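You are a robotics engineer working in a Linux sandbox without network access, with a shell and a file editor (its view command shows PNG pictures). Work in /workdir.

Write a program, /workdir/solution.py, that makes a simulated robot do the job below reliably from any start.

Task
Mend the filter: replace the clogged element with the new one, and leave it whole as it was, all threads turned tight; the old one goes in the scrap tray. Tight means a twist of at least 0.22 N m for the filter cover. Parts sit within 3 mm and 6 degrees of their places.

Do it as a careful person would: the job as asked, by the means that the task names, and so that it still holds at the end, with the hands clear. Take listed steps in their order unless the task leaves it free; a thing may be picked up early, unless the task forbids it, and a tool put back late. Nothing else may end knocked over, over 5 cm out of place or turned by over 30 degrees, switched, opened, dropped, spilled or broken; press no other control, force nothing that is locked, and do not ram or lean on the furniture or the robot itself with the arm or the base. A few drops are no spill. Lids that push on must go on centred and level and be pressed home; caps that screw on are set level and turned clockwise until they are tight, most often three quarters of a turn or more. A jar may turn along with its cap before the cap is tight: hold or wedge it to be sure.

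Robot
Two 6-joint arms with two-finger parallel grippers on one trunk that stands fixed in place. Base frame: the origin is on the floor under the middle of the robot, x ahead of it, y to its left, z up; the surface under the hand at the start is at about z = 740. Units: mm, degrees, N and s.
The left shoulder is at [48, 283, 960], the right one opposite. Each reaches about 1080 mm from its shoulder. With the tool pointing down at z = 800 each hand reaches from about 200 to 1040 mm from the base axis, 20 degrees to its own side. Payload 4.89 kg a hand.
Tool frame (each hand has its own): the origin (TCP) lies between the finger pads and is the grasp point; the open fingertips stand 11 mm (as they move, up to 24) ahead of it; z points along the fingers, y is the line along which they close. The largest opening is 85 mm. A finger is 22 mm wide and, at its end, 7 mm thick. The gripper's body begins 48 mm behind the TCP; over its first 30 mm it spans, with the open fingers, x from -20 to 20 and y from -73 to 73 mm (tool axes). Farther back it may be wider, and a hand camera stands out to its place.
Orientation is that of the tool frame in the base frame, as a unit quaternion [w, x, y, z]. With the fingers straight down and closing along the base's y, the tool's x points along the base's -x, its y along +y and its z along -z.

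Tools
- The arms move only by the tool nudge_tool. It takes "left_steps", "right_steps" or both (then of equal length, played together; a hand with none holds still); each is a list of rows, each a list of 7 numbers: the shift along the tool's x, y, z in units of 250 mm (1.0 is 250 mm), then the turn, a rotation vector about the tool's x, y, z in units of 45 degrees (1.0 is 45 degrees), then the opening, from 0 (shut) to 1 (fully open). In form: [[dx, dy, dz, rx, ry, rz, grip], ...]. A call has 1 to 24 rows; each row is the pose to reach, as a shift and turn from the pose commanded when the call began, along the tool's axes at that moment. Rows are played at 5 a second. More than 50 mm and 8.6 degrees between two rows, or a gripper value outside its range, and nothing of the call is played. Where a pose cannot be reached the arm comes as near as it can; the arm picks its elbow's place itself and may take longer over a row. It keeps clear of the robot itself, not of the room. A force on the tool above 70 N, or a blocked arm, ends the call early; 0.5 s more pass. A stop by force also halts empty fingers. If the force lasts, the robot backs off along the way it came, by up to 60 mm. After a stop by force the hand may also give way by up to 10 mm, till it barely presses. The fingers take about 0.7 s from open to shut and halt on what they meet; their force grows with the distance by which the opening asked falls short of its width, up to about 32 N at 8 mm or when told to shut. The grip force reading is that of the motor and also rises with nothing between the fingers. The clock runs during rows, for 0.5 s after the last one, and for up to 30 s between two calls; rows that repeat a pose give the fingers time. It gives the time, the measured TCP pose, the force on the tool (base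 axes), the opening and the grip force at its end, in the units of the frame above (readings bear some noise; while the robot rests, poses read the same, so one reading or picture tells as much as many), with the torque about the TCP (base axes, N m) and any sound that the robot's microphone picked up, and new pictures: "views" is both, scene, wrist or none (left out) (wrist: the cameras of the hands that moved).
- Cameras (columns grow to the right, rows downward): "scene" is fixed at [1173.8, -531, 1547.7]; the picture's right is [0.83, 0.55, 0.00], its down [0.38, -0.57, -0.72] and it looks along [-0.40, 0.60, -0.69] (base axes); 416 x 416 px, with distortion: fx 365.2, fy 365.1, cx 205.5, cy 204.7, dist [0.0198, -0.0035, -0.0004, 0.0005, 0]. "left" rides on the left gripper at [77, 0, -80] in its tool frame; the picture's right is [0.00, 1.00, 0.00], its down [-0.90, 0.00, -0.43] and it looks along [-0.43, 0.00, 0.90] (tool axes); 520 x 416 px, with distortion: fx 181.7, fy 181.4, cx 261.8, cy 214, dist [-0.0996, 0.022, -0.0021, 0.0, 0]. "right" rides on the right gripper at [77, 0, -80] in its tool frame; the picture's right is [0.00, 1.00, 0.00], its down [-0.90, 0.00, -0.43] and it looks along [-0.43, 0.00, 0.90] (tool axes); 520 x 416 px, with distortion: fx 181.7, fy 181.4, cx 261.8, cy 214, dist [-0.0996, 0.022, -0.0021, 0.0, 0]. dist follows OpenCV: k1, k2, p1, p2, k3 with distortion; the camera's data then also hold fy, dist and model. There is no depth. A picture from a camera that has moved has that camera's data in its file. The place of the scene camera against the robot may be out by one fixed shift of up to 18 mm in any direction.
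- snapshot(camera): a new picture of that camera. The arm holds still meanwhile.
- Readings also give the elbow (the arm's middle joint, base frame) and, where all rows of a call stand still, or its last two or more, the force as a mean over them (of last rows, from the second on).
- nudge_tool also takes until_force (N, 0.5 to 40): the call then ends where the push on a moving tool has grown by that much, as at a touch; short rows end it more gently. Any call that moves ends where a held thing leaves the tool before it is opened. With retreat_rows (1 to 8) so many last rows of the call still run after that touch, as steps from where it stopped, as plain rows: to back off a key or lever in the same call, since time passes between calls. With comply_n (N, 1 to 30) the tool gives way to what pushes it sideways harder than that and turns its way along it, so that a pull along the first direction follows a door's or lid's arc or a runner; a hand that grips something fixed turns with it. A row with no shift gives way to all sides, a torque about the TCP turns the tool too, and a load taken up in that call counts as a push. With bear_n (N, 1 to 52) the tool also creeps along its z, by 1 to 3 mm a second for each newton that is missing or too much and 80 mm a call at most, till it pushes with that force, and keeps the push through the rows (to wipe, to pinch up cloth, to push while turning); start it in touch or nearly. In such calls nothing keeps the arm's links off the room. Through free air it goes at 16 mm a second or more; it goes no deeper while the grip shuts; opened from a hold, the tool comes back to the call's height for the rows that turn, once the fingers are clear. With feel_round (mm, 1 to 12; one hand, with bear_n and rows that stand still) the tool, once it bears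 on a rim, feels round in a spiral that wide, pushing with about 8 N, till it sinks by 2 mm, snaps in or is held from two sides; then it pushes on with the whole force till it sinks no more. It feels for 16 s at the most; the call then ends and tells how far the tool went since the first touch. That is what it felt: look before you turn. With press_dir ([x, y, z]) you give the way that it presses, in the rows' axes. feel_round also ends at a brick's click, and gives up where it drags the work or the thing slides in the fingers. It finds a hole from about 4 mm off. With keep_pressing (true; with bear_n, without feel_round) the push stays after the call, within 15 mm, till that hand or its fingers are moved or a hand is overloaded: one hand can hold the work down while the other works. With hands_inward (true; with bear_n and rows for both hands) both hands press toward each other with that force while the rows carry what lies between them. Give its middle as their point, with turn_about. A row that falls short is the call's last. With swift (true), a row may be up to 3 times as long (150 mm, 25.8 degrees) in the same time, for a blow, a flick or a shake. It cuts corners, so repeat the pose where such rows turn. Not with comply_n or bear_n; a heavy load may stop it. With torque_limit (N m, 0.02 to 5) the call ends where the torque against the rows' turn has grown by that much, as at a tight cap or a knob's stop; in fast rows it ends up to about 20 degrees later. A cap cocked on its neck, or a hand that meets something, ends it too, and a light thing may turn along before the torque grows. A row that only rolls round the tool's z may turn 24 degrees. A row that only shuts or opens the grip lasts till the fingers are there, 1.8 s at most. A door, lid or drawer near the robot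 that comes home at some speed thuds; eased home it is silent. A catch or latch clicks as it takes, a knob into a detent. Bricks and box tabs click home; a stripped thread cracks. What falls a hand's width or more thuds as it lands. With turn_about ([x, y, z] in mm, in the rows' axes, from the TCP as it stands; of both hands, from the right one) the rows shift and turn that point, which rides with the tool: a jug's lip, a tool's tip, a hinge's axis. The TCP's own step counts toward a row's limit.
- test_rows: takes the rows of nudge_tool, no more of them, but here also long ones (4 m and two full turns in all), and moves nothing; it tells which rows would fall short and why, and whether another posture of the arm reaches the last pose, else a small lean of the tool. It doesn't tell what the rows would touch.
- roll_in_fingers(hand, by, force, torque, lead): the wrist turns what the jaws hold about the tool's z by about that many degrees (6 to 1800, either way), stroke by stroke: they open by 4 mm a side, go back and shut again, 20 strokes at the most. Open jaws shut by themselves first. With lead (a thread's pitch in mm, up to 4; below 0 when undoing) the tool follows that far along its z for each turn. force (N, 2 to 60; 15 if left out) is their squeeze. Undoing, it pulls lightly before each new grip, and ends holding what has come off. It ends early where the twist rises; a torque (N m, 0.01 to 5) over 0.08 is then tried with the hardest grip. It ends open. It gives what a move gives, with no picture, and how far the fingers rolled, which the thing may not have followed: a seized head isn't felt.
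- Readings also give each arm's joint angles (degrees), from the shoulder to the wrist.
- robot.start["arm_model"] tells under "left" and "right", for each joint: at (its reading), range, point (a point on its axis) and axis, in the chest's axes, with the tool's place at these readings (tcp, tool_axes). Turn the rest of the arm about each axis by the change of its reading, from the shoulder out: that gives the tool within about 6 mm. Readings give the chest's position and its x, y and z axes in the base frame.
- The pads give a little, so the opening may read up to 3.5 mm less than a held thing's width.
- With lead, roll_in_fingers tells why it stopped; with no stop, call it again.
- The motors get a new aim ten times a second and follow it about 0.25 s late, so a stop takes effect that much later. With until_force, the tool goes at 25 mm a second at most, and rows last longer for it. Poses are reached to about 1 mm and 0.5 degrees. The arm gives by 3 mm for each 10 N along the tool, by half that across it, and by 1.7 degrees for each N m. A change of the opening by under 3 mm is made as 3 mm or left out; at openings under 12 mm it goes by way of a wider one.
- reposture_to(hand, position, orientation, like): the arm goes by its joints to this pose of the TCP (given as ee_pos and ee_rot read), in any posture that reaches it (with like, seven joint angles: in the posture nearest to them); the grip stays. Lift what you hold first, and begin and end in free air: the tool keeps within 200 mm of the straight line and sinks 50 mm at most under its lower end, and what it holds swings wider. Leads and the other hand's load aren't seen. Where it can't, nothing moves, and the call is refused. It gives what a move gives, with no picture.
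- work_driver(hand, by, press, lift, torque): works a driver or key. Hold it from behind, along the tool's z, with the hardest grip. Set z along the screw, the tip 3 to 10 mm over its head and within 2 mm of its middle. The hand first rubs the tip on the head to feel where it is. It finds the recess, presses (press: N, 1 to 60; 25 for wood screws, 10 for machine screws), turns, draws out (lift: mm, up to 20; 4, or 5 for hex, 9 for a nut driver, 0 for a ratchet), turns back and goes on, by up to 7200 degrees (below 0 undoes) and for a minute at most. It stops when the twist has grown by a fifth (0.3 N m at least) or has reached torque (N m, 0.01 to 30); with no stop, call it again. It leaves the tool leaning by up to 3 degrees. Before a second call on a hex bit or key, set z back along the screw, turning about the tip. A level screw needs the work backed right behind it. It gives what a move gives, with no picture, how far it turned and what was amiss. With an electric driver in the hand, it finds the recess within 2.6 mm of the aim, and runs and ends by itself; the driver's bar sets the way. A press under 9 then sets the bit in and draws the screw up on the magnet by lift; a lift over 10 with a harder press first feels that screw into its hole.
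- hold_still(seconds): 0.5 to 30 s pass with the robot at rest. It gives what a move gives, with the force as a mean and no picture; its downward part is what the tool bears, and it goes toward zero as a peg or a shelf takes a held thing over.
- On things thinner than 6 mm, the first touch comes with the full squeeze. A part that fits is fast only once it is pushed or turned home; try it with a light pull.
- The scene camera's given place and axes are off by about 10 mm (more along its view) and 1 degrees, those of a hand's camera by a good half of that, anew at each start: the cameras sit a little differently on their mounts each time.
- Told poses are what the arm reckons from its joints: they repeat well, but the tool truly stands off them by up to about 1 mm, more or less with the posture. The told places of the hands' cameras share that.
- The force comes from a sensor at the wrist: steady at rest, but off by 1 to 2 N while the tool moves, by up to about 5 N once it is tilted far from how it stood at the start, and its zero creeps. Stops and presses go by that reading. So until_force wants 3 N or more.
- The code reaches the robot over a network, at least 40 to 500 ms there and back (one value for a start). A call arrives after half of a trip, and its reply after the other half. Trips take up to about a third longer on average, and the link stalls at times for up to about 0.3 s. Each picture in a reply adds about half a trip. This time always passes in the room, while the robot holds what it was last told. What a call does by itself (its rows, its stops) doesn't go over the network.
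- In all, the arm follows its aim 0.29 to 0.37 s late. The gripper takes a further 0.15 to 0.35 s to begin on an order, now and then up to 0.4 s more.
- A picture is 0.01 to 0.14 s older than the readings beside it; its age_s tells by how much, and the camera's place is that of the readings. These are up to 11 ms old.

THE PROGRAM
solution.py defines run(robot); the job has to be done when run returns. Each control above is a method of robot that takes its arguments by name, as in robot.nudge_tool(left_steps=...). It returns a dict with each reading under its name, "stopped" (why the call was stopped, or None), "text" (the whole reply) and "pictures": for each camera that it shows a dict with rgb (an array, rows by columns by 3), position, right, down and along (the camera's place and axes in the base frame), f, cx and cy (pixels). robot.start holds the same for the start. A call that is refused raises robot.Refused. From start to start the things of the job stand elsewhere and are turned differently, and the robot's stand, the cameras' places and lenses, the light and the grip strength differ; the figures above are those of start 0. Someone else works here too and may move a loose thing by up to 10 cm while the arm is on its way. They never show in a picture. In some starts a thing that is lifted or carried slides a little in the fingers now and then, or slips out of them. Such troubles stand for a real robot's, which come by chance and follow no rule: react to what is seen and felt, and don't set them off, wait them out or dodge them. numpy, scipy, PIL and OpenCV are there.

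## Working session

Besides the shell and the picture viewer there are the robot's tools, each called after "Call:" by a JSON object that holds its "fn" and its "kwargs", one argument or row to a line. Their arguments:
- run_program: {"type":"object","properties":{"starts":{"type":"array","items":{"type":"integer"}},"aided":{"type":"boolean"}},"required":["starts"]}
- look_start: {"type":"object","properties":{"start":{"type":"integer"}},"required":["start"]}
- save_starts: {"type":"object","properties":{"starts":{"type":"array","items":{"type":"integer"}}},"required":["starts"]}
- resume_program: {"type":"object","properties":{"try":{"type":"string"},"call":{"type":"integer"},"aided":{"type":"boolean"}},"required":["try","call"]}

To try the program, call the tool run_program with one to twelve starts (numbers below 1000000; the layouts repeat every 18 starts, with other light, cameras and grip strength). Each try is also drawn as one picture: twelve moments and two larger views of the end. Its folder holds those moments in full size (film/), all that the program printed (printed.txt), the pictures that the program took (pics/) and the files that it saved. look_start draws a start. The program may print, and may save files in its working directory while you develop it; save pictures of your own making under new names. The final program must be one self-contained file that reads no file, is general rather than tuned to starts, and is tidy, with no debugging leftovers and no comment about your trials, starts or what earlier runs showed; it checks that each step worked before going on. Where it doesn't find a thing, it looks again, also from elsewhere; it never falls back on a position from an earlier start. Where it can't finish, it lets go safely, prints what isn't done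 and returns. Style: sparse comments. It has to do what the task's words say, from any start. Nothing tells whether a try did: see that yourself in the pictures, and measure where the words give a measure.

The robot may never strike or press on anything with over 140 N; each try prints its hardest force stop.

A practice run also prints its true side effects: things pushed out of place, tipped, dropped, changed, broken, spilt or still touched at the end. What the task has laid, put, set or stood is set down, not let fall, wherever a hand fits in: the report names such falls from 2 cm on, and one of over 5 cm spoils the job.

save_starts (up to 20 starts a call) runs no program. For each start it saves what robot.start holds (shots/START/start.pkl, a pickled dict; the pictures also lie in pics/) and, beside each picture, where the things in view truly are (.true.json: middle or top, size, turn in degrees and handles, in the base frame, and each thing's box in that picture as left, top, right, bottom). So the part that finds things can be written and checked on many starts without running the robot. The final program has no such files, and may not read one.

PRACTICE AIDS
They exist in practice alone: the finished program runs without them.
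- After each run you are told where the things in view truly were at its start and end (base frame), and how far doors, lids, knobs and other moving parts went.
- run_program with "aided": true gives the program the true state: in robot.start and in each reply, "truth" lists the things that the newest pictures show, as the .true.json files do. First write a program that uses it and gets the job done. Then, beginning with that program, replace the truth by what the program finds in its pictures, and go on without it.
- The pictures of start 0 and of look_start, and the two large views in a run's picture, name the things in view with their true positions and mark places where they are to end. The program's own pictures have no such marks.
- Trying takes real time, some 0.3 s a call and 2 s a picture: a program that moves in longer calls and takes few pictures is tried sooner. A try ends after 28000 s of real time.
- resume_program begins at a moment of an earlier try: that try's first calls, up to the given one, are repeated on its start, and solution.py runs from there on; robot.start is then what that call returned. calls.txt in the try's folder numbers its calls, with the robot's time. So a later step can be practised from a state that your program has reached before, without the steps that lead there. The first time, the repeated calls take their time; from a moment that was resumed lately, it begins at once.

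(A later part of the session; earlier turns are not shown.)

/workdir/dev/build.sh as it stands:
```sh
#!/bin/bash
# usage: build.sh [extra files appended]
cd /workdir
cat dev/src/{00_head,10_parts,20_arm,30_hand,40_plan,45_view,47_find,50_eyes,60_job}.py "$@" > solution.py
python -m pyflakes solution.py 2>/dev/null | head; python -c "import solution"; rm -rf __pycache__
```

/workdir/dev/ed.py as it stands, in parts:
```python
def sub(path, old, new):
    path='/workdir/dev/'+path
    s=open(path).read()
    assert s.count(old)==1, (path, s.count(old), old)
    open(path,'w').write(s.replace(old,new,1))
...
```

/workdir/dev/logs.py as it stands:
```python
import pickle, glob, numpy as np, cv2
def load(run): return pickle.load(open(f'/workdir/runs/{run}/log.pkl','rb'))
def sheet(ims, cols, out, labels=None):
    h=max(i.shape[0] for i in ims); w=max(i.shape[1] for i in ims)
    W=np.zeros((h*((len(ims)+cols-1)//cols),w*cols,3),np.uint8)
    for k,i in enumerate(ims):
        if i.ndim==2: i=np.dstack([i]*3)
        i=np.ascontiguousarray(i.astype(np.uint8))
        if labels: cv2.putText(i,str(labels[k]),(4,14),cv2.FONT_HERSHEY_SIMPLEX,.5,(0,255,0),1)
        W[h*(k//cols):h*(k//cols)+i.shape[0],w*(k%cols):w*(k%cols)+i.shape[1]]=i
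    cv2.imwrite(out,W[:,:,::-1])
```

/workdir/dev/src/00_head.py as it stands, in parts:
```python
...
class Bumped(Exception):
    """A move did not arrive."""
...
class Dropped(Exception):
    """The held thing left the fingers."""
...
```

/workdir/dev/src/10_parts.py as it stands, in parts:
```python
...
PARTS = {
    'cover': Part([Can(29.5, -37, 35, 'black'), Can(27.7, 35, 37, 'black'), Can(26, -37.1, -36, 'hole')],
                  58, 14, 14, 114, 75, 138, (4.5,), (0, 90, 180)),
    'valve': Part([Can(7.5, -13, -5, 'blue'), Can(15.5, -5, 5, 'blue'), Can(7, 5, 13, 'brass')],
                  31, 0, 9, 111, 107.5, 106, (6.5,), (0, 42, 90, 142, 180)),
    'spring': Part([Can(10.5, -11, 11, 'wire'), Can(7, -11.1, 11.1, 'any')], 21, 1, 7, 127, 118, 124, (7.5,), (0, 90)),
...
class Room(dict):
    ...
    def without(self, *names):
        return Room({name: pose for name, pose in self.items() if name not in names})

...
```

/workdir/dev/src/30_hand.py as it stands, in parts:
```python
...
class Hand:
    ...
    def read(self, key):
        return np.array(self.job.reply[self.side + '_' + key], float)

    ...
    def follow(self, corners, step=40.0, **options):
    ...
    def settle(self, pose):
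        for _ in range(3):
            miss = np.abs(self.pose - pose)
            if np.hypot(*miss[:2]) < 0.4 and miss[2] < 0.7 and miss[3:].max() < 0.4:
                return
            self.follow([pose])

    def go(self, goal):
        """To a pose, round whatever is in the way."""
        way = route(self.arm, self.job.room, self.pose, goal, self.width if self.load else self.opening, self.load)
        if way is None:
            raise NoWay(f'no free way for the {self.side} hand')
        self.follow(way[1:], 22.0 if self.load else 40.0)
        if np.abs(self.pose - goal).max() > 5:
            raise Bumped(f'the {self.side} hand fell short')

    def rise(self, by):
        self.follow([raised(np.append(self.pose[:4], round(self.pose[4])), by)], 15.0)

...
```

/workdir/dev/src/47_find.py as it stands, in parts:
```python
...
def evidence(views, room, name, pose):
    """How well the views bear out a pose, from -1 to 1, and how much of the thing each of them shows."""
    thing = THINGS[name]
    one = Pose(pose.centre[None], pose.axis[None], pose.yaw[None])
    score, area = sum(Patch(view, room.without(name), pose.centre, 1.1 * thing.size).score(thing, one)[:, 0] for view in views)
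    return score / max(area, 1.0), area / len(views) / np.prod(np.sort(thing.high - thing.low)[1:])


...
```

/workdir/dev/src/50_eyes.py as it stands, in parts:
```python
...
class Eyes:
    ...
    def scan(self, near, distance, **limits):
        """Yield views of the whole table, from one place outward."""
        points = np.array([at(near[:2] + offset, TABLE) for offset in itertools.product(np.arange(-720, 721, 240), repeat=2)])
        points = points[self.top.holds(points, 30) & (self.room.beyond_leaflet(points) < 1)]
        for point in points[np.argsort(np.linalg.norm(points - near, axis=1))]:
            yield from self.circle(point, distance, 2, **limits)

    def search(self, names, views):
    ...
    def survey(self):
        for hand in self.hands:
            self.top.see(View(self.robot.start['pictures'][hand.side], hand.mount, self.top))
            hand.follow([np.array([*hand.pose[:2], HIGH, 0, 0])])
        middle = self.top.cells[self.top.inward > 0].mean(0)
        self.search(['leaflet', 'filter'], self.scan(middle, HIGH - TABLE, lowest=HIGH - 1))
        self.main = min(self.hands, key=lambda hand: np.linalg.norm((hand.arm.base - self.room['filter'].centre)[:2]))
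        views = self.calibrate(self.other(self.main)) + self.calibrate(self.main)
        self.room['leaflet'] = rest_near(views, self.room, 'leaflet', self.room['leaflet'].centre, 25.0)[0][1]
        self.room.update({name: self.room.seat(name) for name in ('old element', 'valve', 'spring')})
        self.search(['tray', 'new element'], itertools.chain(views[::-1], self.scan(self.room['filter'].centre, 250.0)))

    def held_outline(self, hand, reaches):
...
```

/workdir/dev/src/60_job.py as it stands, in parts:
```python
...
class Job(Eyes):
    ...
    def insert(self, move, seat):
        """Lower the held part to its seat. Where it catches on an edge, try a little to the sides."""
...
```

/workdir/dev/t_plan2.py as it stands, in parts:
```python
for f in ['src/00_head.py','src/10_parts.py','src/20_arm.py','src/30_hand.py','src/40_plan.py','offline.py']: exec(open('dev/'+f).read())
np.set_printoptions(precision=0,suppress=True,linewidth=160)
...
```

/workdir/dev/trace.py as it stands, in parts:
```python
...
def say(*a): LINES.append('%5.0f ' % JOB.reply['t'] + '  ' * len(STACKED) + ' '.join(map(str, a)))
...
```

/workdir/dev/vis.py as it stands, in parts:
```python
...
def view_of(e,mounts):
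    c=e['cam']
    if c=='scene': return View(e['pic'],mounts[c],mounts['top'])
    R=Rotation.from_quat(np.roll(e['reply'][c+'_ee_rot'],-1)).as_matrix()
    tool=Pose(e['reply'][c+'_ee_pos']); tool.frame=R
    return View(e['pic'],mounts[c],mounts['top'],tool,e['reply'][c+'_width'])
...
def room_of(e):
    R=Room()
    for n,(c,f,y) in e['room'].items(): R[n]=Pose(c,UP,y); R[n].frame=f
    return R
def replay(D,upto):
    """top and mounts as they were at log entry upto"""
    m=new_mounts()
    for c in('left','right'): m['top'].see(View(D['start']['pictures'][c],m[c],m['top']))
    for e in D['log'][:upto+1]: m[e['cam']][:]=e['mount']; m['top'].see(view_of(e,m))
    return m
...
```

```bash
cd /workdir; cat runs/019_start10/trace.txt | cut -c1-220
```

```text
    0 survey 
    2   search ['leaflet', 'filter']
    8     look #0 left [ 730.5   83.  1121.5  -16.5   15. ]
    8     spot leaflet: [682.2  76.2 740. ] t0 0.80 0.58
    8     spot filter: [824.7  59.  740. ] t0 0.80 0.91
    8   calibrate 
   17     look #1 right [ 784.2   41.8 1053.3   23.8   14.9]
   22     look #2 right [818.4  62.8 914.5 143.4 -15.1]
   28     look #3 right [817.7  56.2 913.8  23.7  15.2]
   34     look #4 right [823.4  51.1 913.8 -96.9 -15. ]
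   34     right mount [-1.9 -7.3 -8.6 -0.2  0.1 -0.1] yaw 90.1 cover: [820.   59.6 848. ] t0 off [-0.  -0.4  0. ] true t0 leaflet [682.2  76.2 740. ] 97
   34   calibrate 
   44     look #5 left [ 819.8   59.1 1061.8  -16.1    0.1]
   49     look #6 left [820.3  59.4 915.1 103.6  -0.1]
   54     look #7 left [820.   60.3 914.9 -16.3   0.1]
   59     look #8 left [ 819.7   59.5  915.  -135.8   -0.1]
   59     left mount [-1.  -1.2 -3.8  0.2  0.2  0.1] yaw 90.0 cover: [820.6  59.7 848. ] t0 off [ 0.6 -0.3  0. ] true t0 leaflet [682.2  76.2 740. ] 97
   59   search ['tray', 'new element']
   59     spot tray none 
   59     spot new element: [ 767.3 -184.7  759.5] t90 h-86 off [-230.7 -448.7  -20.5] true t0 0.55 0.33
   59     examine new element
   71       look #9 right [ 767.5 -184.2  810.7 -111.8    0.1]
   76       look #10 right [ 767.4 -184.7  808.5    7.7    0. ]
   81       look #11 right [ 767.4 -184.9  808.6  128.3   -0.2]
   81       new element: [ 786.3 -180.4  771.4] t0 off [-211.7 -444.4   -8.6] true t0
   81     spot tray: [ 809.8 -185.5  740. ] t0 off [ -0.2   4.5 -16. ] true t0 0.70 0.58
   81   leaflet [676.6  88.3 740. ] 101 true [676.7  90.4 873. ]101.0 tray: [ 809.8 -185.5  740. ] t0 off [ -0.2   4.5 -16. ] true t0
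   81 unscrew 
   99     grip_cover : w 58.8 force [-0.4  0.4  2.5] at [ 820.9   60.3  871.2 -149.9    0.4]
  107     turn_cover : -270 False f [ 0.2 -2.4  0.8] T -0.06
  120     grip_cover : w 58.8 force [-3.4  4.   0.2] at [ 820.5   60.4  870.5 -150.2    0.4]
  128     turn_cover : -270 False f [-2.9  2.2  0.2] T -0.05
  143     grip_cover : w 58.8 force [-0.1  0.1  2.6] at [ 820.1   60.   870.9 -150.2    0.4]
  151     turn_cover : -270 False f [ 2.4 -0.9 -0.1] T -0.06
  166     grip_cover : w 58.8 force [-2.3  3.4  1.8] at [ 820.6   60.3  870.7 -150.     0. ]
  174     turn_cover : -270 False f [-2.8  1.7 -0.1] T -0.05
  190     grip_cover : w 58.8 force [-0.3  0.2  0.4] at [ 820.1   59.8  870.5 -149.7   -0.3]
  198     turn_cover : -270 False f [ 0.4 -0.6 -0.5] T -0.02
  204 bring_near cover
  204   take cover left pick [820.6  59.7 873.3 -16.2   0. ] place [820.6 239.7 796.4  -3.5   0. ] tilt 0.0 cost 93
  211     look #12 left [820.4  59.8 939.2 -15.9  -0. ]
  211       confirm cover: cover: [820.  60. 854.] t0 off [-0. -0. -0.] true t0 q 0.68 0.89
  211     spot new element: [999.8 264.  780.1] t0 off [ 1.8 -0.   0.1] true t0 0.74 0.73
  211     !! Changed  [820.4  59.8 939.2 -15.9  -0. ]
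  211 examine new element
  217   look #13 left [ 986.4  239.8  868.5 -121.7  -30. ]
  223   look #14 left [991.8 264.2 849.5  -1.1  15.1]
  227   !! Bumped the left hand fell short [995.6 269.6 854.8 118.5 -14.7]
  227 recover the left hand fell short
  227   let_go 
  231 examine new element
  233   look #15 left [995.6 270.7 849.4 118.6 -15.1]
  239   look #16 left [992.3 264.6 849.2  -1.1  14.9]
  245   look #17 left [ 986.1  240.3  867.2 -121.5  -30.2]
  245   new element: [998.4 263.5 780.1] t0 off [ 0.4 -0.5  0.1] true t0
  245 bring_near cover
  245   take cover left pick [820.   60.  873.3 -16.2   0. ] place [820.6 239.7 796.4  -3.5   0. ] tilt 0.0 cost 93
  252     look #18 left [819.6  60.  939.6 -16.2   0.3]
  252       confirm cover: cover: [820.1  59.9 854. ] t0 off [ 0.1 -0.1  0. ] true t0 q 0.72 0.90
  261       look #19 left [820.2  60.  873.5 -16.2  -0.2]
  261       note_grip cover: held [-0.  -0.7 19.5] pitch 0.2 w 59.8 true [ 0.1 -0.1 19.5] t0
  264   set_down  left pick [820.   60.  873.3 -16.2   0. ] place [820.6 239.7 796.4  -3.5   0. ] tilt 0.0 cost 93
  276   look #20 left [820.2 239.6 862.4  -3.3   0.1]
  276     confirm cover: cover: [820.8 239.5 777.1] t0 off [ 0.8 -0.5  0.1] true t0 q 0.92 0.98
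  276 bring_near valve
  276   take valve left pick [820.6  59.7 871.1 -16.2   0. ] place [910.6 179.7 773.1  -7.    0. ] tilt 0.0 cost 113
  282     look #21 left [820.5  59.6 915.2 -16.1  -0.3]
  282       confirm valve: valve: [820.7  59.6 851. ] t0 off [ 0.7 -0.4 -0. ] true t0 q 0.99 0.37 rider 0.52
  294       look #22 left [821.2  60.2 870.4 -16.1  -0.3]
  294       note_grip valve: held [ 0.2 -0.4 19.4] pitch 0.3 w 31.5 true [ 1.3  0.5 19.4] t0
  297   set_down  left pick [820.6  59.7 871.1 -16.2   0. ] place [910.6 179.7 773.1  -7.    0. ] tilt 0.0 cost 113
  307   look #23 left [911.  178.9 817.   -6.9   0. ]
  307     confirm valve: valve: [910.5 178.8 753. ] t0 off [ 0.5 -1.2  0. ] true t0 q 0.95 0.39 rider 0.55
  307 scrap old element
  307   take old element right pick [818.2  59.4 848.2   8.7  10. ] place [ 807.4 -185.8  826.3    7.6   10. ] tilt 0.0 cost 97
  320     look #24 right [818.6  58.7 908.3   8.6   9.9]
  320       confirm old element: old element: [820.   59.8 806. ] t0 off [ 0.  -0.2 -0. ] true t0 q 0.71 0.21
  333       look #25 right [817.2  59.8 848.5   8.7  10. ]
  333       note_grip old element: held [ 4.6 -0.2 42.3] pitch -10.0 w 39.5 true [ 4.6 -0.2 42.3] t0
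  341   look #26 right [ 806.9 -185.   867.     7.8    9.9]
  341     confirm tray: tray: [ 806.5 -190.3  740. ] t0 off [ -3.5  -0.3 -16. ] true t0 q 0.71 1.10
  341   set_down  right pick [818.2  59.4 848.2   8.7  10. ] place [ 804.1 -190.7  826.3    7.6   10. ] tilt 0.0 cost 97
  352 check 
  355   look #27 right [ 806.5 -190.9  854.2    7.1   -0. ]
  360   look #28 right [ 807.5 -190.8  854.1 -112.8   -0.1]
  360     confirm tray: tray: [ 810. -190.  740.] t0 off [  0.  -0. -16.] true t0 q 0.94 0.83
  360     confirm old element: old element: [ 806.9 -190.7  784.1] t0 off [-0.1 -0.7  0.1] true t0 q 0.45 0.79
  360 install new element
  360   bring_near new element
  360     take new element left pick [996.5 267.  818.3 -61.4  20. ] place [729.  213.4 818.3 -66.4  20. ] tilt 0.0 cost 186
  373       look #29 left [996.6 267.3 859.4 -61.4  19.9]
  373         confirm new element: new element: [998.2 263.5 780.1] t0 off [ 0.2 -0.5  0.1] true t0 q 0.85 0.87
  380         look #30 left [996.5 267.1 818.3 -61.3  20.1]
  380         note_grip new element: held [ 9.4 -0.2 37.3] pitch -20.1 w 39.5 true [10.  -0.1 37.1] t0
  381     set_down  left pick [996.5 267.  818.3 -61.4  20. ] place [729.  213.4 818.3 -66.4  20. ] tilt 0.0 cost 186
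  394     look #31 left [728.9 213.4 859.1 -66.2  20.3]
  394       confirm new element: new element: [730.8 210.2 780.1] t0 off [-0.2  0.2  0.1] true t0 q 0.82 0.87
  394 install new element
  394   take new element left pick [730.8 210.2 820.8  -6.4   0. ] place [820.6  59.7 846.8 -16.2   0. ] tilt 0.0 cost 2
  399     look #32 left [730.6 210.3 857.2  -6.5  -0. ]
  399       confirm new element: new element: [731.6 209.9 780.1] t0 off [ 0.6 -0.1  0.1] true t0 q 0.83 0.80
  408       look #33 left [731.9 210.9 821.7  -6.1   0.1]
  408       note_grip new element: held [ 0.3 -0.4 41.6] pitch -0.1 w 39.5 true [ 2.  -0.3 41.7] t0
  412   !! Dropped  [774.7 124.9 915.9 -11.4   0.1]
  412 recover 
  412   let_go 
  417 look #34 left [774.9 125.  930.5 -11.4   0.1]
  417 search ['new element']
  417   spot new element: [730.2 209.1 759.5] t90 h-66 off [ 0.2  0.1 -0.5] true t90 0.85 0.92
  417   examine new element
  423     look #35 left [ 729.8  208.4  834.4 -156.3    0.4]
  428     look #36 left [730.  209.3 809.6 -36.7   0. ]
  434     look #37 left [730.4 209.  808.6  83.4   0.1]
  434     new element: [730.2 208.4 759.5] t90 h-66 off [ 0.2 -0.6 -0.5] true t90
  434 check 
  443   look #38 right [ 806.8 -191.5  853.9 -112.8   -0. ]
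  448   look #39 right [ 806.8 -190.7  853.9    7.1    0. ]
  448     confirm tray: tray: [ 810.4 -190.2  740. ] t0 off [  0.4  -0.2 -16. ] true t0 q 0.94 0.83
  448     confirm old element: old element: [ 807.  -190.7  784.1] t0 off [-0.  -0.7  0.1] true t0 q 0.47 0.79
  448 install new element
  448   bring_near new element
  448     take new element left pick [730.2 208.4 771.2 -65.7   0. ] place [730.6 299.7 771.2  45.    0. ] tilt 90 cost 185
  458       look #40 left [729.4 208.  816.1 -66.    0.1]
  458         confirm new element: new element: [730.7 206.7 759.5] t90 h-65 off [ 0.7 -2.3 -0.5] true t90 q 0.83 0.92
  468         look #41 left [731.1 207.  771.5 -65.    0.1]
  468         note_grip new element: held [-0.1 -0.2 12. ] pitch -90.1 w 39.5 true [ 2.3 -0.1 11.5] t90
  469     set_down  left pick [730.2 208.4 771.2 -65.7   0. ] place [730.6 299.7 771.2  45.    0. ] tilt 90 cost 185
  479     look #42 left [731.  299.1 815.6  44.8  -0.2]
  479       confirm new element: new element: [729.7 300.1 759.5] t90 h44 off [ 1.7  0.1 -0.5] true t90 q 0.75 0.97
  479 install new element
  479   bring_near new element
  479     take new element left pick [755.1 324.5 765.3  43.9 -60. ] place [729.9 203.9 815.3  83.6  30. ] tilt 0.0 cost 280
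  485       look #43 left [754.7 325.1 814.4  44.3 -59.8]
  485         confirm new element: new element: [727.5 299.  759.5] t90 h44 off [-0.5 -1.  -0.5] true t90 q 0.83 0.97
  495         look #44 left [752.6 323.3 765.4  43.8 -60. ]
  495         note_grip new element: held [12.4 -0.2 33.2] pitch -30.0 w 39.2 true [12.3  0.4 32. ] t90
  496     set_down  left pick [755.1 324.5 765.3  43.9 -60. ] place [729.9 203.9 815.3  83.6  30. ] tilt 0.0 cost 280
  507     look #45 left [729.3 203.5 864.9  83.3  30.2]
  507       confirm new element: new element: [729.5 197.4 780.1] t0 off [ 0.5 -0.6  0.1] true t180 q 0.85 0.89
  507 install new element
  507   take new element left pick [729.5 197.4 820.8  -7.4   0. ] place [820.6  59.7 846.8 -16.2   0. ] tilt 0.0 cost 2
  513     look #46 left [730.  197.3 857.3  -7.5  -0.1]
  513       confirm new element: new element: [729.6 197.7 780.1] t0 off [ 0.6 -0.3  0.1] true t180 q 0.82 0.81
  522       look #47 left [729.5 197.6 820.3  -7.5  -0. ]
  522       note_grip new element: held [-0.1 -0.2 40.2] pitch 0.0 w 38.8 true [ 0.5  0.1 40.3] t180
  527   insert  left pick [729.5 197.4 820.8  -7.4   0. ] place [820.6  59.7 846.8 -16.2   0. ] tilt 0.0 cost 2
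  528       look #48 left [820.4  60.8 907.7 -15.7   0.3]
  528       check_grip : held [ 1.  -0.2 40.3] pitch -1.9 w 38.8 true [ 0.6  0.4 40.7] t179
  541       sink : False at [819.9  60.1 901.1 -16.2   1.7] f [-0.5  0.7  1.2]
  543       look #49 left [820.8  59.7 902.8 -16.2   1.7]
  543       check_grip : held [ 1.  -0.2 40.3] pitch -1.9 w 38.8 true [ 1.1  0.3 40.8] t178
  553       sink : True at [819.1  60.3 898.8 -16.2   2.2] f [ 0.9 -0.1 -0.6]
  566       sink : False at [818.8  60.4 857.7 -16.2   1.9] f [-0.4  0.1  1. ]
  568       look #50 left [819.2  60.2 858.8 -16.2   2.2]
  568       check_grip : held [ 1.  -0.2 40.3] pitch -1.9 w 38.8 true [ 0.7 -0.  40.8] t178
  578       sink : True at [818.7  61.  855.4 -16.2   1.7] f [ 0.5 -0.1 -0.6]
  584 check 
  589   look #51 left [ 819.7   60.3  876.4 -136.    -0.3]
  594   look #52 left [819.5  60.8 876.  -16.3   0.1]
  594     confirm new element: new element: [820.4  60.  806.4] t0 off [0.4 0.  0.4] true t180 q 0.46 0.20
  594 install valve
  594   take valve left pick [910.5 178.8 773.1  -7.1   0. ] place [820.5  59.9 871.1 -16.2   0. ] tilt 0.0 cost 2
  598     look #53 left [909.6 179.  817.7  -7.1  -0.1]
  598       confirm valve: valve: [910.8 179.  753. ] t0 off [ 0.8 -1.   0. ] true t0 q 0.97 0.38 rider 0.56
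  608       look #54 left [910.6 179.4 773.3  -7.1  -0.2]
  608       note_grip valve: held [-0.3 -0.3 20.3] pitch 0.2 w 31.8 true [ 0.6  0.6 20.3] t0
  612   insert  left pick [910.5 178.8 773.1  -7.1   0. ] place [820.5  59.9 871.1 -16.2   0. ] tilt 0.0 cost 2
  614       look #55 left [821.8  60.3 884.7 -15.7   0.1]
  614       check_grip : held [-0.3 -0.3 20.3] pitch 0.2 w 31.5 true [ 1.   0.5 20.7] t0
  629       sink : True at [819.8  60.9 875.5 -16.3  -0.4] f [ 0.8  0.  -0.4]
  634 check 
  639   look #56 left [ 820.4   60.2  908.4 -135.9    0.2]
  644   look #57 left [820.9  60.3 908.  -16.1  -0.3]
  644     confirm valve: valve: [819.9  60.3 852. ] t0 off [ -1.1  -0.7 -12. ] true t0 q 0.95 0.39 rider 0.51
  644 install cover
  644   take cover left pick [820.8 239.5 796.4  -3.5   0. ] place [820.6  59.7 873.4 -16.2   0. ] tilt 0.0 cost 3
  649     look #58 left [820.6 239.7 847.8  -3.4   0.2]
  649       confirm cover: cover: [820.8 239.8 777.1] t0 off [ 0.8 -0.2  0.1] true t0 q 0.93 0.98
  659       look #59 left [820.9 240.3 796.3  -3.4   0.1]
  659       note_grip cover: held [ 0.1 -0.3 19.2] pitch -0.1 w 59.8 true [ 0.9 -0.4 19.3] t0
  665   insert  left pick [820.8 239.5 796.4  -3.5   0. ] place [820.6  59.7 873.4 -16.2   0. ] tilt 0.0 cost 3
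  666       look #60 left [820.8  60.  940.1 -16.6  -0.2]
  666       check_grip : held [ 0.1 -0.3 19.2] pitch -0.1 w 59.5 true [ 51.4 172.7 162.8] t0
  683       sink : True at [820.8  59.9 876.1 -16.1   0.3] f [ 0.2 -0.5 -0.8]
  684   screw_on 
  694       grip_cover : w 59.1 force [-4.   1.2  0.4] at [820.3  59.1 870.7 103.6   0.1]
  703       turn_cover : 255 False f [-5.3  4.   3.3] T 0.05
  716       grip_cover : w 59.1 force [-0.8 -3.  -0.1] at [820.7  58.5 870.2 119.3  -0.4]
  724       turn_cover : 255 False f [2.7 2.4 1.9] T 0.06
  735       grip_cover : w 59.1 force [-0.1  0.   0.1] at [820.3  59.2 870.4 104.2   0. ]
  743       turn_cover : 255 False f [-1.3  2.6 -0.5] T 0.04
  752       grip_cover : w 59.1 force [-0.1  0.2  0.4] at [820.3  59.2 870.4 119.5  -0.1]
  760       turn_cover : 255 False f [2.1 1.4 0.2] T 0.04
  772       grip_cover : w 59.1 force [-0.3  0.1  0.1] at [819.9  59.3 870.7 104.5  -0.1]
  774       turn_cover : 47 True f [-0.2  0.5 -0.3] T -0.26
  774     pull_tight 
  775         turn_cover : 1 False f [ 0.4 -0.1  0.1] T 0.25
  777         turn_cover : 2 False f [ 0.5  0.2 -0.6] T 0.30
  779         turn_cover : 3 False f [ 0.6 -0.3  0. ] T 0.34
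  781         turn_cover : 2 False f [ 0.5 -0.2 -0.3] T 0.36
  783         turn_cover : 3 False f [ 0.2 -0.2 -0.3] T 0.38
  785         turn_cover : 3 False f [ 0.6 -0.5 -0.5] T 0.38
  786       True twist 0.38
  789 check 
  793   look #61 left [820.   59.9 914.8 -16.2   0.2]
  798   look #62 left [ 820.8   59.4  915.2 -136.3   -0.1]
  798     confirm cover: cover: [820.3  59.5 847.8] t0 off [   0.3 -180.5   70.8] true t0 q 0.69 0.90
```

```bash
cd /workdir; cat dev/vis.py dev/ed.py dev/drop_run.py; ls runs | tail -20
```

```text
import sys; sys.path.insert(0,'/workdir/dev')
from logs import *
np.set_printoptions(precision=2, suppress=True, linewidth=170)
src=''.join(open(f'/workdir/dev/src/{f}.py').read() for f in '00_head 10_parts 20_arm 30_hand 40_plan 45_view 47_find 50_eyes 60_job'.split())
exec(compile(src,'src','exec'))
TR={'cover': 'filter cover', 'valve': 'bypass valve', 'spring': 'hold-down spring', 'old element': 'clogged element', 'new element': 'new element'}
RUNS=['012_start0','013_start1','016_start2','012_start3','013_start4','016_start5','013_start6','012_start7','016_start8','013_start9','013_start10','016_start11','013_start13','016_start14','013_start15','016_start16','013_start17']
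def start_room(D):
    T={}
    for e in D['log'][:9][::-1]: T.update(e['truth'])
    T.update({t['name']:t for t in D['start']['truth']})
    r=Room(); r['filter']=Pose(at(T['filter cover']['centre'],TABLE),UP,90.)
    t=T['scrap tray']; r['tray']=Pose(at(t.get('centre',t.get('top')),TABLE),UP,t['yaw'])
    t=T['leaflet']; r['leaflet']=Pose(at(np.array(t['centre'])-96.5*direction(t['yaw']+90.),TABLE),UP,t['yaw'])
    r['new element']=Pose(T['new element']['centre']); r['cover']=r.seat('cover',-THREAD)
    return r
def view_of(e,mounts):
    c=e['cam']
    if c=='scene': return View(e['pic'],mounts[c],mounts['top'])
    R=Rotation.from_quat(np.roll(e['reply'][c+'_ee_rot'],-1)).as_matrix()
    tool=Pose(e['reply'][c+'_ee_pos']); tool.frame=R
    return View(e['pic'],mounts[c],mounts['top'],tool,e['reply'][c+'_width'])
def new_mounts(): return dict({c:np.zeros(6) for c in('left','right','scene')},top=Top())
def room_of(e):
    R=Room()
    for n,(c,f,y) in e['room'].items(): R[n]=Pose(c,UP,y); R[n].frame=f
    return R
def replay(D,upto):
    """top and mounts as they were at log entry upto"""
    m=new_mounts()
    for c in('left','right'): m['top'].see(View(D['start']['pictures'][c],m[c],m['top']))
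    for e in D['log'][:upto+1]: m[e['cam']][:]=e['mount']; m['top'].see(view_of(e,m))
    return m
def crop(v,centre,size,poses=(),px=240):
    u=v.pixels(np.array(centre,float)); k=size*v.focal[0]/np.linalg.norm(centre-v.eye); sc=px/2/k
    im=cv2.warpAffine(v.picture['rgb'],np.array([[1/sc,0,u[0]-k],[0,1/sc,u[1]-k]]),(px,px),flags=cv2.INTER_CUBIC|cv2.WARP_INVERSE_MAP)
    for n,p in poses:
        for so in THINGS[n].sharp:
            for q in (v.pixels(p.world(so.edges(p.local(v.eye))[0]))-u+k)*sc:
                if np.abs(q).max()<1e4: cv2.circle(im,(int(q[0]),int(q[1])),0,(255,0,255) if so.look in('hole','brass') else (0,255,0),-1)
    return im
def sub(path, old, new):
    path='/workdir/dev/'+path
    s=open(path).read()
    assert s.count(old)==1, (path, s.count(old), old)
    open(path,'w').write(s.replace(old,new,1))
def between(path, a, b, new):
    path='/workdir/dev/'+path
    s=open(path).read(); i=s.index(a); j=s.index(b,i) if b else len(s)
    open(path,'w').write(s[:i]+new+s[j:])


def run(robot):
    job = Job(robot)
    rng = np.random.default_rng(int(abs(robot.start['left_ee_pos'][0]) * 10))
    try:
        job.survey(); job.unscrew()
        room = job.room
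        for name in ('new element', 'cover', 'valve', 'old element'):
            try:
                move = job.take(name, lambda: job.plan(name, Goals(job.free_spots(name, room.filter)[:40])))
                if move is None: continue
                h = move.hand
                for _ in range(50):
                    p = np.array([*(room.filter[:2] + rng.uniform([-70, -150], [60, 250])), move.pick[2] * 0 + 890 + 50 * (name == 'cover'), move.pick[3] + rng.uniform(-60, 60), rng.uniform(-25, 20)])
                    if np.linalg.norm(p[:2] - room.filter[:2]) > 75 and min(clearance(h.arm, room, p, 85, h.load))[0] > 15: break
                h.go(p); h.grip(85.0); h.rise(25); job.feel = h.feel()
            except Dropped:
                for h in job.hands: h.load = []; h.grip(85.0)
                print('slipped', name)
        for h in job.hands:
            job.use(h)
            for dx, dy, z, yaw in [(-30, 330, 1020, 0), (0, 120, 1000, -30), (0, 120, 1000, 60), (-20, 0, 950, 0)]:
                p = np.array([room.filter[0] + dx, room.filter[1] - dy * h.arm.sign, z, -yaw * h.arm.sign, 0])
                while clearance(h.arm, room, p, 85)[0][0] < 10 and p[0] > 500: p = p + [*(10 * unit(h.arm.base[:2] - p[:2])), 0, 0, 3]
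                try: h.go(p); job.snap(h.side, 'scan')
                except Bumped as e: print(e)
        job.hands[1].go(job.hands[1].home); job.snap('scene', 'end')
        for n, tn in TRUE.items():
            t = job.T[tn]; c = np.array(t['centre']); print(n, c, t['yaw'], t['tilt'])
            h = job.use(min(job.hands, key=lambda h: np.linalg.norm(h.arm.base[:2] - c[:2])))
            for roll in (-40, 60):
                p = np.array([*c[:2], 880, h.facing(c) + roll, 0])
                while min(clearance(h.arm, room, p, 85))[0] < 15 and p[2] < 1100: p = p + [*(10 * unit(h.arm.base[:2] - p[:2])), 5, 0, 0]
                try: h.go(p); job.snap(h.side, 'near:' + n)
                except Bumped as e: print(e)
    except Exception:
        import traceback; print(traceback.format_exc()[-600:])
    finally:
        pickle.dump(dict(start={k: v for k, v in robot.start.items()}, log=LOG), open('log.pkl', 'wb'))
016_start11
016_start14
016_start16
016_start2
016_start5
016_start8
017_start0
017_start1
018_start0
018_start1
018_start3
018_start4
019_start10
019_start11
019_start2
019_start5
019_start6
019_start7
019_start8
019_start9
```

```bash
cd /workdir; cat dev/logs.py; cat > dev/t_fp.py <<'E'
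exec(open('/workdir/dev/vis.py').read())
D=load('019_start10')
m=replay(D,11)
vs=[view_of(D['log'][i],m) for i in (8,9,10,11)]
R=room_of(D['log'][12]); R=R.without('tray')
p=R['new element']
print(p.centre,p.tilt)
for v in vs: print(evidence([v],R,'new element',p))
print(evidence(vs[1:],R,'new element',p))
sheet([v.picture['rgb'] for v in vs]+[], 'pics/t.png') if 0 else None
im=np.vstack([np.hstack([v.picture['rgb'] for v in vs[:2]]),np.hstack([v.picture['rgb'] for v in vs[2:]])])
cv2.imwrite('/workdir/pics/t.png',im[...,::-1])
E
python dev/t_fp.py
```

```text
import pickle, glob, numpy as np, cv2
def load(run): return pickle.load(open(f'/workdir/runs/{run}/log.pkl','rb'))
def sheet(ims, cols, out, labels=None):
    h=max(i.shape[0] for i in ims); w=max(i.shape[1] for i in ims)
    W=np.zeros((h*((len(ims)+cols-1)//cols),w*cols,3),np.uint8)
    for k,i in enumerate(ims):
        if i.ndim==2: i=np.dstack([i]*3)
        i=np.ascontiguousarray(i.astype(np.uint8))
        if labels: cv2.putText(i,str(labels[k]),(4,14),cv2.FONT_HERSHEY_SIMPLEX,.5,(0,255,0),1)
        W[h*(k//cols):h*(k//cols)+i.shape[0],w*(k%cols):w*(k%cols)+i.shape[1]]=i
    cv2.imwrite(out,W[:,:,::-1])
[ 786.28 -180.43  771.37] 0.0
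(np.float64(0.0), np.float64(0.0))
(np.float64(0.3984746191345456), np.float64(0.7531765315474538))
(np.float64(0.3043163835842989), np.float64(0.8175047703672357))
(np.float64(0.2998832134623242), np.float64(0.7748110182788658))
(np.float64(0.33308770107315067), np.float64(0.7818307733978518))
```

View /workdir/pics/t.png

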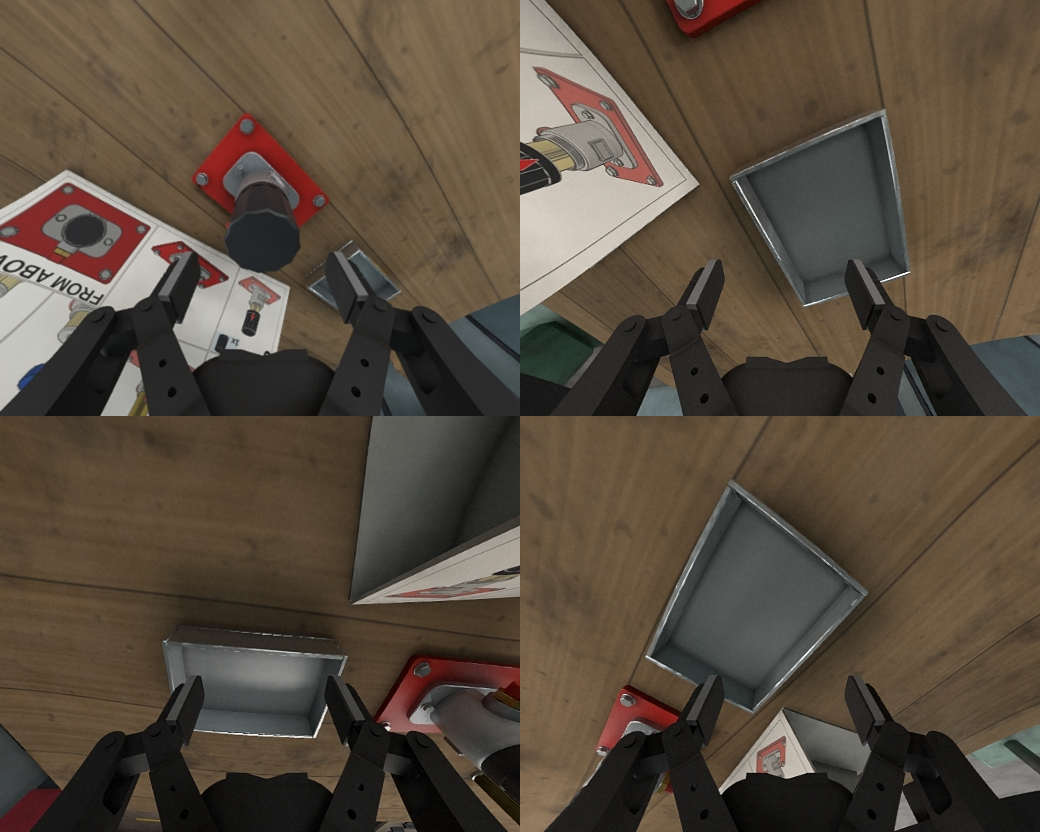

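```bash
cd /workdir; cat > /tmp/e.py <<'E'
import sys; sys.path.insert(0,'/workdir/dev')
from ed import *
sub('src/30_hand.py', """        self.follow(way[1:], 22.0 if self.load else 40.0)
        if np.abs(self.pose - goal).max() > 5:
            raise Bumped(f'the {self.side} hand fell short')
""", """        self.follow(way[1:], 22.0 if self.load else 40.0)
        if 3 < np.abs(self.pose - goal).max() < 20:
            self.settle(goal)
        if np.abs(self.pose - goal).max() > 5:
            raise Bumped(f'the {self.side} hand fell short')
""")
sub('src/50_eyes.py', """        self.search(['tray', 'new element'], itertools.chain(views[::-1], self.scan(self.room['filter'].centre, 250.0)))
""", """        for name in ('tray', 'new element'):
            self.search([name], itertools.chain(views[::-1], self.scan(self.room['filter'].centre, 250.0)))
""")
E
python /tmp/e.py
cat > dev/stress.py <<'E'


DROPS = {}
_play = Hand.play
def play(self, rows, **options):
    if self.load and self.opening == 0 and self.load[0][0] in DROPS:
        name = self.load[0][0]
        rows = np.array(rows, float)
        moved = np.linalg.norm(np.diff(np.vstack([np.zeros(3), rows[:, :3]]), axis=0), axis=1).cumsum()
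        if moved[-1] >= DROPS[name] and not options and moved[-1] > 8:
            k = int(np.searchsorted(moved, DROPS.pop(name)))
            rows = np.vstack([rows, [rows[-1]] * 4])[:min(k + 4, 24)]
            steps = [[float(v) for v in (*row[:3] / 250, *row[3:] / 45, 0 if i < k - 1 else min(1, (PARTS[name].width + 14) / 85))] for i, row in enumerate(rows)]
            self.job.reply = self.job.robot.nudge_tool(**{self.side + '_steps': steps})
            self.job.reply = self.job.robot.nudge_tool(**{self.side + '_steps': [[0.0] * 7] * 3})
            say('FORCED DROP', name, self.pose)
            raise Dropped()
        DROPS[name] -= moved[-1]
    return _play(self, rows, **options)
Hand.play = play
_run2 = run
def run(robot):
    rng = np.random.default_rng(int(abs(robot.start['pictures']['left']['f']) * 1e4) + int(abs(robot.start['left_ee_pos'][0]) * 10))
    DROPS.clear()
    for name in WHICH(rng):
        DROPS[name] = rng.uniform(15, {'cover': 750, 'valve': 600, 'spring': 200}.get(name, 400))
    print(DROPS)
    _run2(robot)
E
echo "WHICH = lambda rng: ['valve']" > dev/which.py
dev/build.sh dev/trace.py dev/stress.py dev/which.py
```

```text
(no output)
```

Call:
{"fn": "run_program", "kwargs": {
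  "starts": [9,12,13,14,15,16],
  "aided": true
}}

```text
start 9: the program ran to its end; ended at 819 s after 429 calls; force stops 0; side effects: none; picture: runs/020_start9/film.png
truly, at the start (base frame, mm): new element middle [804.0, 163.0, 780.0], turned 162.0 degrees; filter cover middle [820.0, -40.0, 848.0], turned 90.0 degrees; scrap tray top [810.0, -290.0, 744.0], turned 92.0 degrees; leaflet middle [567.0, -87.0, 873.0], turned 80.0 degrees; wipes carton middle [480.0, 430.0, 795.0], turned 84.0 degrees; scrap tray middle [810.0, -290.0, 756.0], turned 92.0 degrees
truly, at the end (base frame, mm): new element middle [820.0, -40.0, 806.0], turned 147.0 degrees; bypass valve middle [820.0, -40.0, 851.0], turned 75.0 degrees; hold-down spring middle [820.0, -39.0, 867.0], turned 75.0 degrees; filter cover middle [820.0, -40.0, 848.0], turned 5.0 degrees; clogged element middle [809.0, -290.0, 784.0], turned 89.0 degrees; scrap tray top [810.0, -290.0, 744.0], turned 92.0 degrees; wipes carton middle [480.0, 430.0, 795.0], turned 84.0 degrees
{'valve': 554.0997609285184}
pics 48 cpu 22 []

start 12: the program ran to its end; ended at 1375 s after 814 calls; force stops 0; side effects: none; picture: runs/020_start12/film.png
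truly, at the start (base frame, mm): new element middle [736.0, 169.0, 780.0], turned -80.0 degrees; filter cover middle [770.0, 10.0, 848.0], turned 90.0 degrees; scrap tray top [760.0, -240.0, 744.0], turned 92.0 degrees; leaflet middle [504.0, 68.0, 873.0], turned 80.0 degrees; scrap tray middle [760.0, -240.0, 756.0], turned 92.0 degrees
truly, at the end (base frame, mm): new element middle [770.0, 10.0, 806.0], turned -100.0 degrees; bypass valve middle [772.0, 10.0, 851.0], turned -62.0 degrees; hold-down spring middle [650.0, -51.0, 751.0], turned -133.0 degrees; filter cover middle [860.0, 160.0, 777.0], turned 12.0 degrees; clogged element middle [770.0, -240.0, 764.0], turned 5.0 degrees; scrap tray top [763.0, -239.0, 744.0], turned 91.0 degrees
{'valve': 231.65564865227418}
Not done (the spring does not go in). Not in place: the spring, the cover.
pics 138 cpu 151 [' Dropped  [ 761.6 -234.2  864.9    3.7    0.4]', ' Bumped a finger met something on the way down to the old el', ' Bumped a finger met something on the way down to the old el', ' Bumped a finger met something on the way down to the old el', ' Bumped a finger met something on the way down to the old el', ' Dropped  [747.4  71.4 922.3 -15.7  -0. ]', ' Dropped  [650.8 -49.9 783.3 -58.4  -0.2]', ' NoWay no free way for the right hand [647.2 -41.1 778.7 -83']

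start 13: the program ran to its end; ended at 804 s after 442 calls; force stops 0; side effects: none; picture: runs/020_start13/film.png
truly, at the start (base frame, mm): new element middle [904.0, 234.0, 780.0], turned -88.0 degrees; filter cover middle [870.0, 60.0, 848.0], turned 90.0 degrees; scrap tray top [860.0, -190.0, 744.0], turned 92.0 degrees; wipes carton middle [530.0, 530.0, 795.0], turned 84.0 degrees; leaflet middle [602.0, 60.0, 873.0], turned 89.0 degrees
truly, at the end (base frame, mm): new element middle [870.0, 60.0, 806.0], turned -101.0 degrees; bypass valve middle [870.0, 60.0, 851.0], turned 91.0 degrees; hold-down spring middle [870.0, 61.0, 867.0], turned 91.0 degrees; filter cover middle [869.0, 240.0, 777.0], turned 103.0 degrees; clogged element middle [855.0, -191.0, 784.0], turned 95.0 degrees; scrap tray top [860.0, -190.0, 744.0], turned 92.0 degrees; wipes carton middle [530.0, 530.0, 795.0], turned 84.0 degrees
{'valve': 557.8400397992519}
Not done (cannot find the new element). Not in place: the new element, the valve, the spring, the cover.
pics 79 cpu 35 [' Dropped  [867.3  60.4 909.1   7.7  10. ]', ' Bumped something is in the way of the cover [870.2  60.6 90', ' Failed cannot find the new element [ 870.  -660.   969.7  -']

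start 14: the program ran to its end; ended at 720 s after 404 calls; force stops 0; side effects: none; picture: runs/020_start14/film.png
truly, at the start (base frame, mm): new element middle [934.0, 174.0, 780.0], turned 160.0 degrees; filter cover middle [870.0, 60.0, 848.0], turned 90.0 degrees; scrap tray top [860.0, -190.0, 744.0], turned 92.0 degrees; wipes carton middle [530.0, 530.0, 795.0], turned 84.0 degrees; leaflet middle [612.0, 113.0, 873.0], turned 74.0 degrees; scrap tray middle [860.0, -190.0, 756.0], turned 92.0 degrees
truly, at the end (base frame, mm): filter cover middle [870.0, 60.0, 848.0], turned 104.0 degrees; clogged element middle [857.0, -190.0, 784.0], turned 75.0 degrees; scrap tray top [860.0, -190.0, 744.0], turned 92.0 degrees; wipes carton middle [530.0, 530.0, 795.0], turned 84.0 degrees
{'valve': 106.10280010466619}
pics 50 cpu 22 [' Dropped  [893.5 195.7 888.4   6.   -0. ]']

start 15: the program ran to its end; ended at 896 s after 559 calls; force stops 0; side effects: none; picture: runs/020_start15/film.png
truly, at the start (base frame, mm): new element middle [906.0, -54.0, 780.0], turned 119.0 degrees; filter cover middle [770.0, -40.0, 848.0], turned 90.0 degrees; scrap tray top [760.0, -290.0, 744.0], turned 92.0 degrees; leaflet middle [502.0, -91.0, 873.0], turned 103.0 degrees; wipes carton middle [430.0, 430.0, 795.0], turned 84.0 degrees
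truly, at the end (base frame, mm): hold-down spring middle [770.0, -40.0, 867.0], turned -175.0 degrees; filter cover middle [770.0, -40.0, 848.0], turned 5.0 degrees; clogged element middle [761.0, -291.0, 784.0], turned 87.0 degrees; scrap tray top [760.0, -290.0, 744.0], turned 92.0 degrees
{'valve': 416.1217703208634}
pics 74 cpu 32 [' Dropped  [769.4 -40.6 883.5  48.3   0.2]', ' Changed  [650.4  -9.3 804.3 -36.   -0.1]']

start 16: the program ran to its end; ended at 746 s after 445 calls; force stops 0; side effects: none; picture: runs/020_start16/film.png
truly, at the start (base frame, mm): new element middle [918.0, 178.0, 780.0], turned -8.0 degrees; filter cover middle [820.0, 10.0, 848.0], turned 90.0 degrees; scrap tray top [810.0, -240.0, 744.0], turned 92.0 degrees; scrap tray middle [810.0, -240.0, 756.0], turned 92.0 degrees; leaflet middle [528.0, -80.0, 873.0], turned 91.0 degrees; wipes carton middle [480.0, 480.0, 795.0], turned 84.0 degrees
truly, at the end (base frame, mm): new element middle [820.0, 11.0, 806.0], turned -20.0 degrees; bypass valve middle [819.0, 10.0, 851.0], turned 4.0 degrees; hold-down spring middle [635.0, 113.0, 751.0], turned -8.0 degrees; filter cover middle [701.0, 11.0, 777.0], turned 88.0 degrees; clogged element middle [811.0, -239.0, 784.0], turned 88.0 degrees; scrap tray top [810.0, -240.0, 744.0], turned 92.0 degrees
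{'valve': 406.95900767730154}
Not done (the spring cannot be brought where it has to go). Not in place: the spring, the cover.
pics 69 cpu 72 [' Dropped  [818.9  19.6 895.3 -18.8   0.2]', ' Failed the spring cannot be brought where it has to go [ 82']
```

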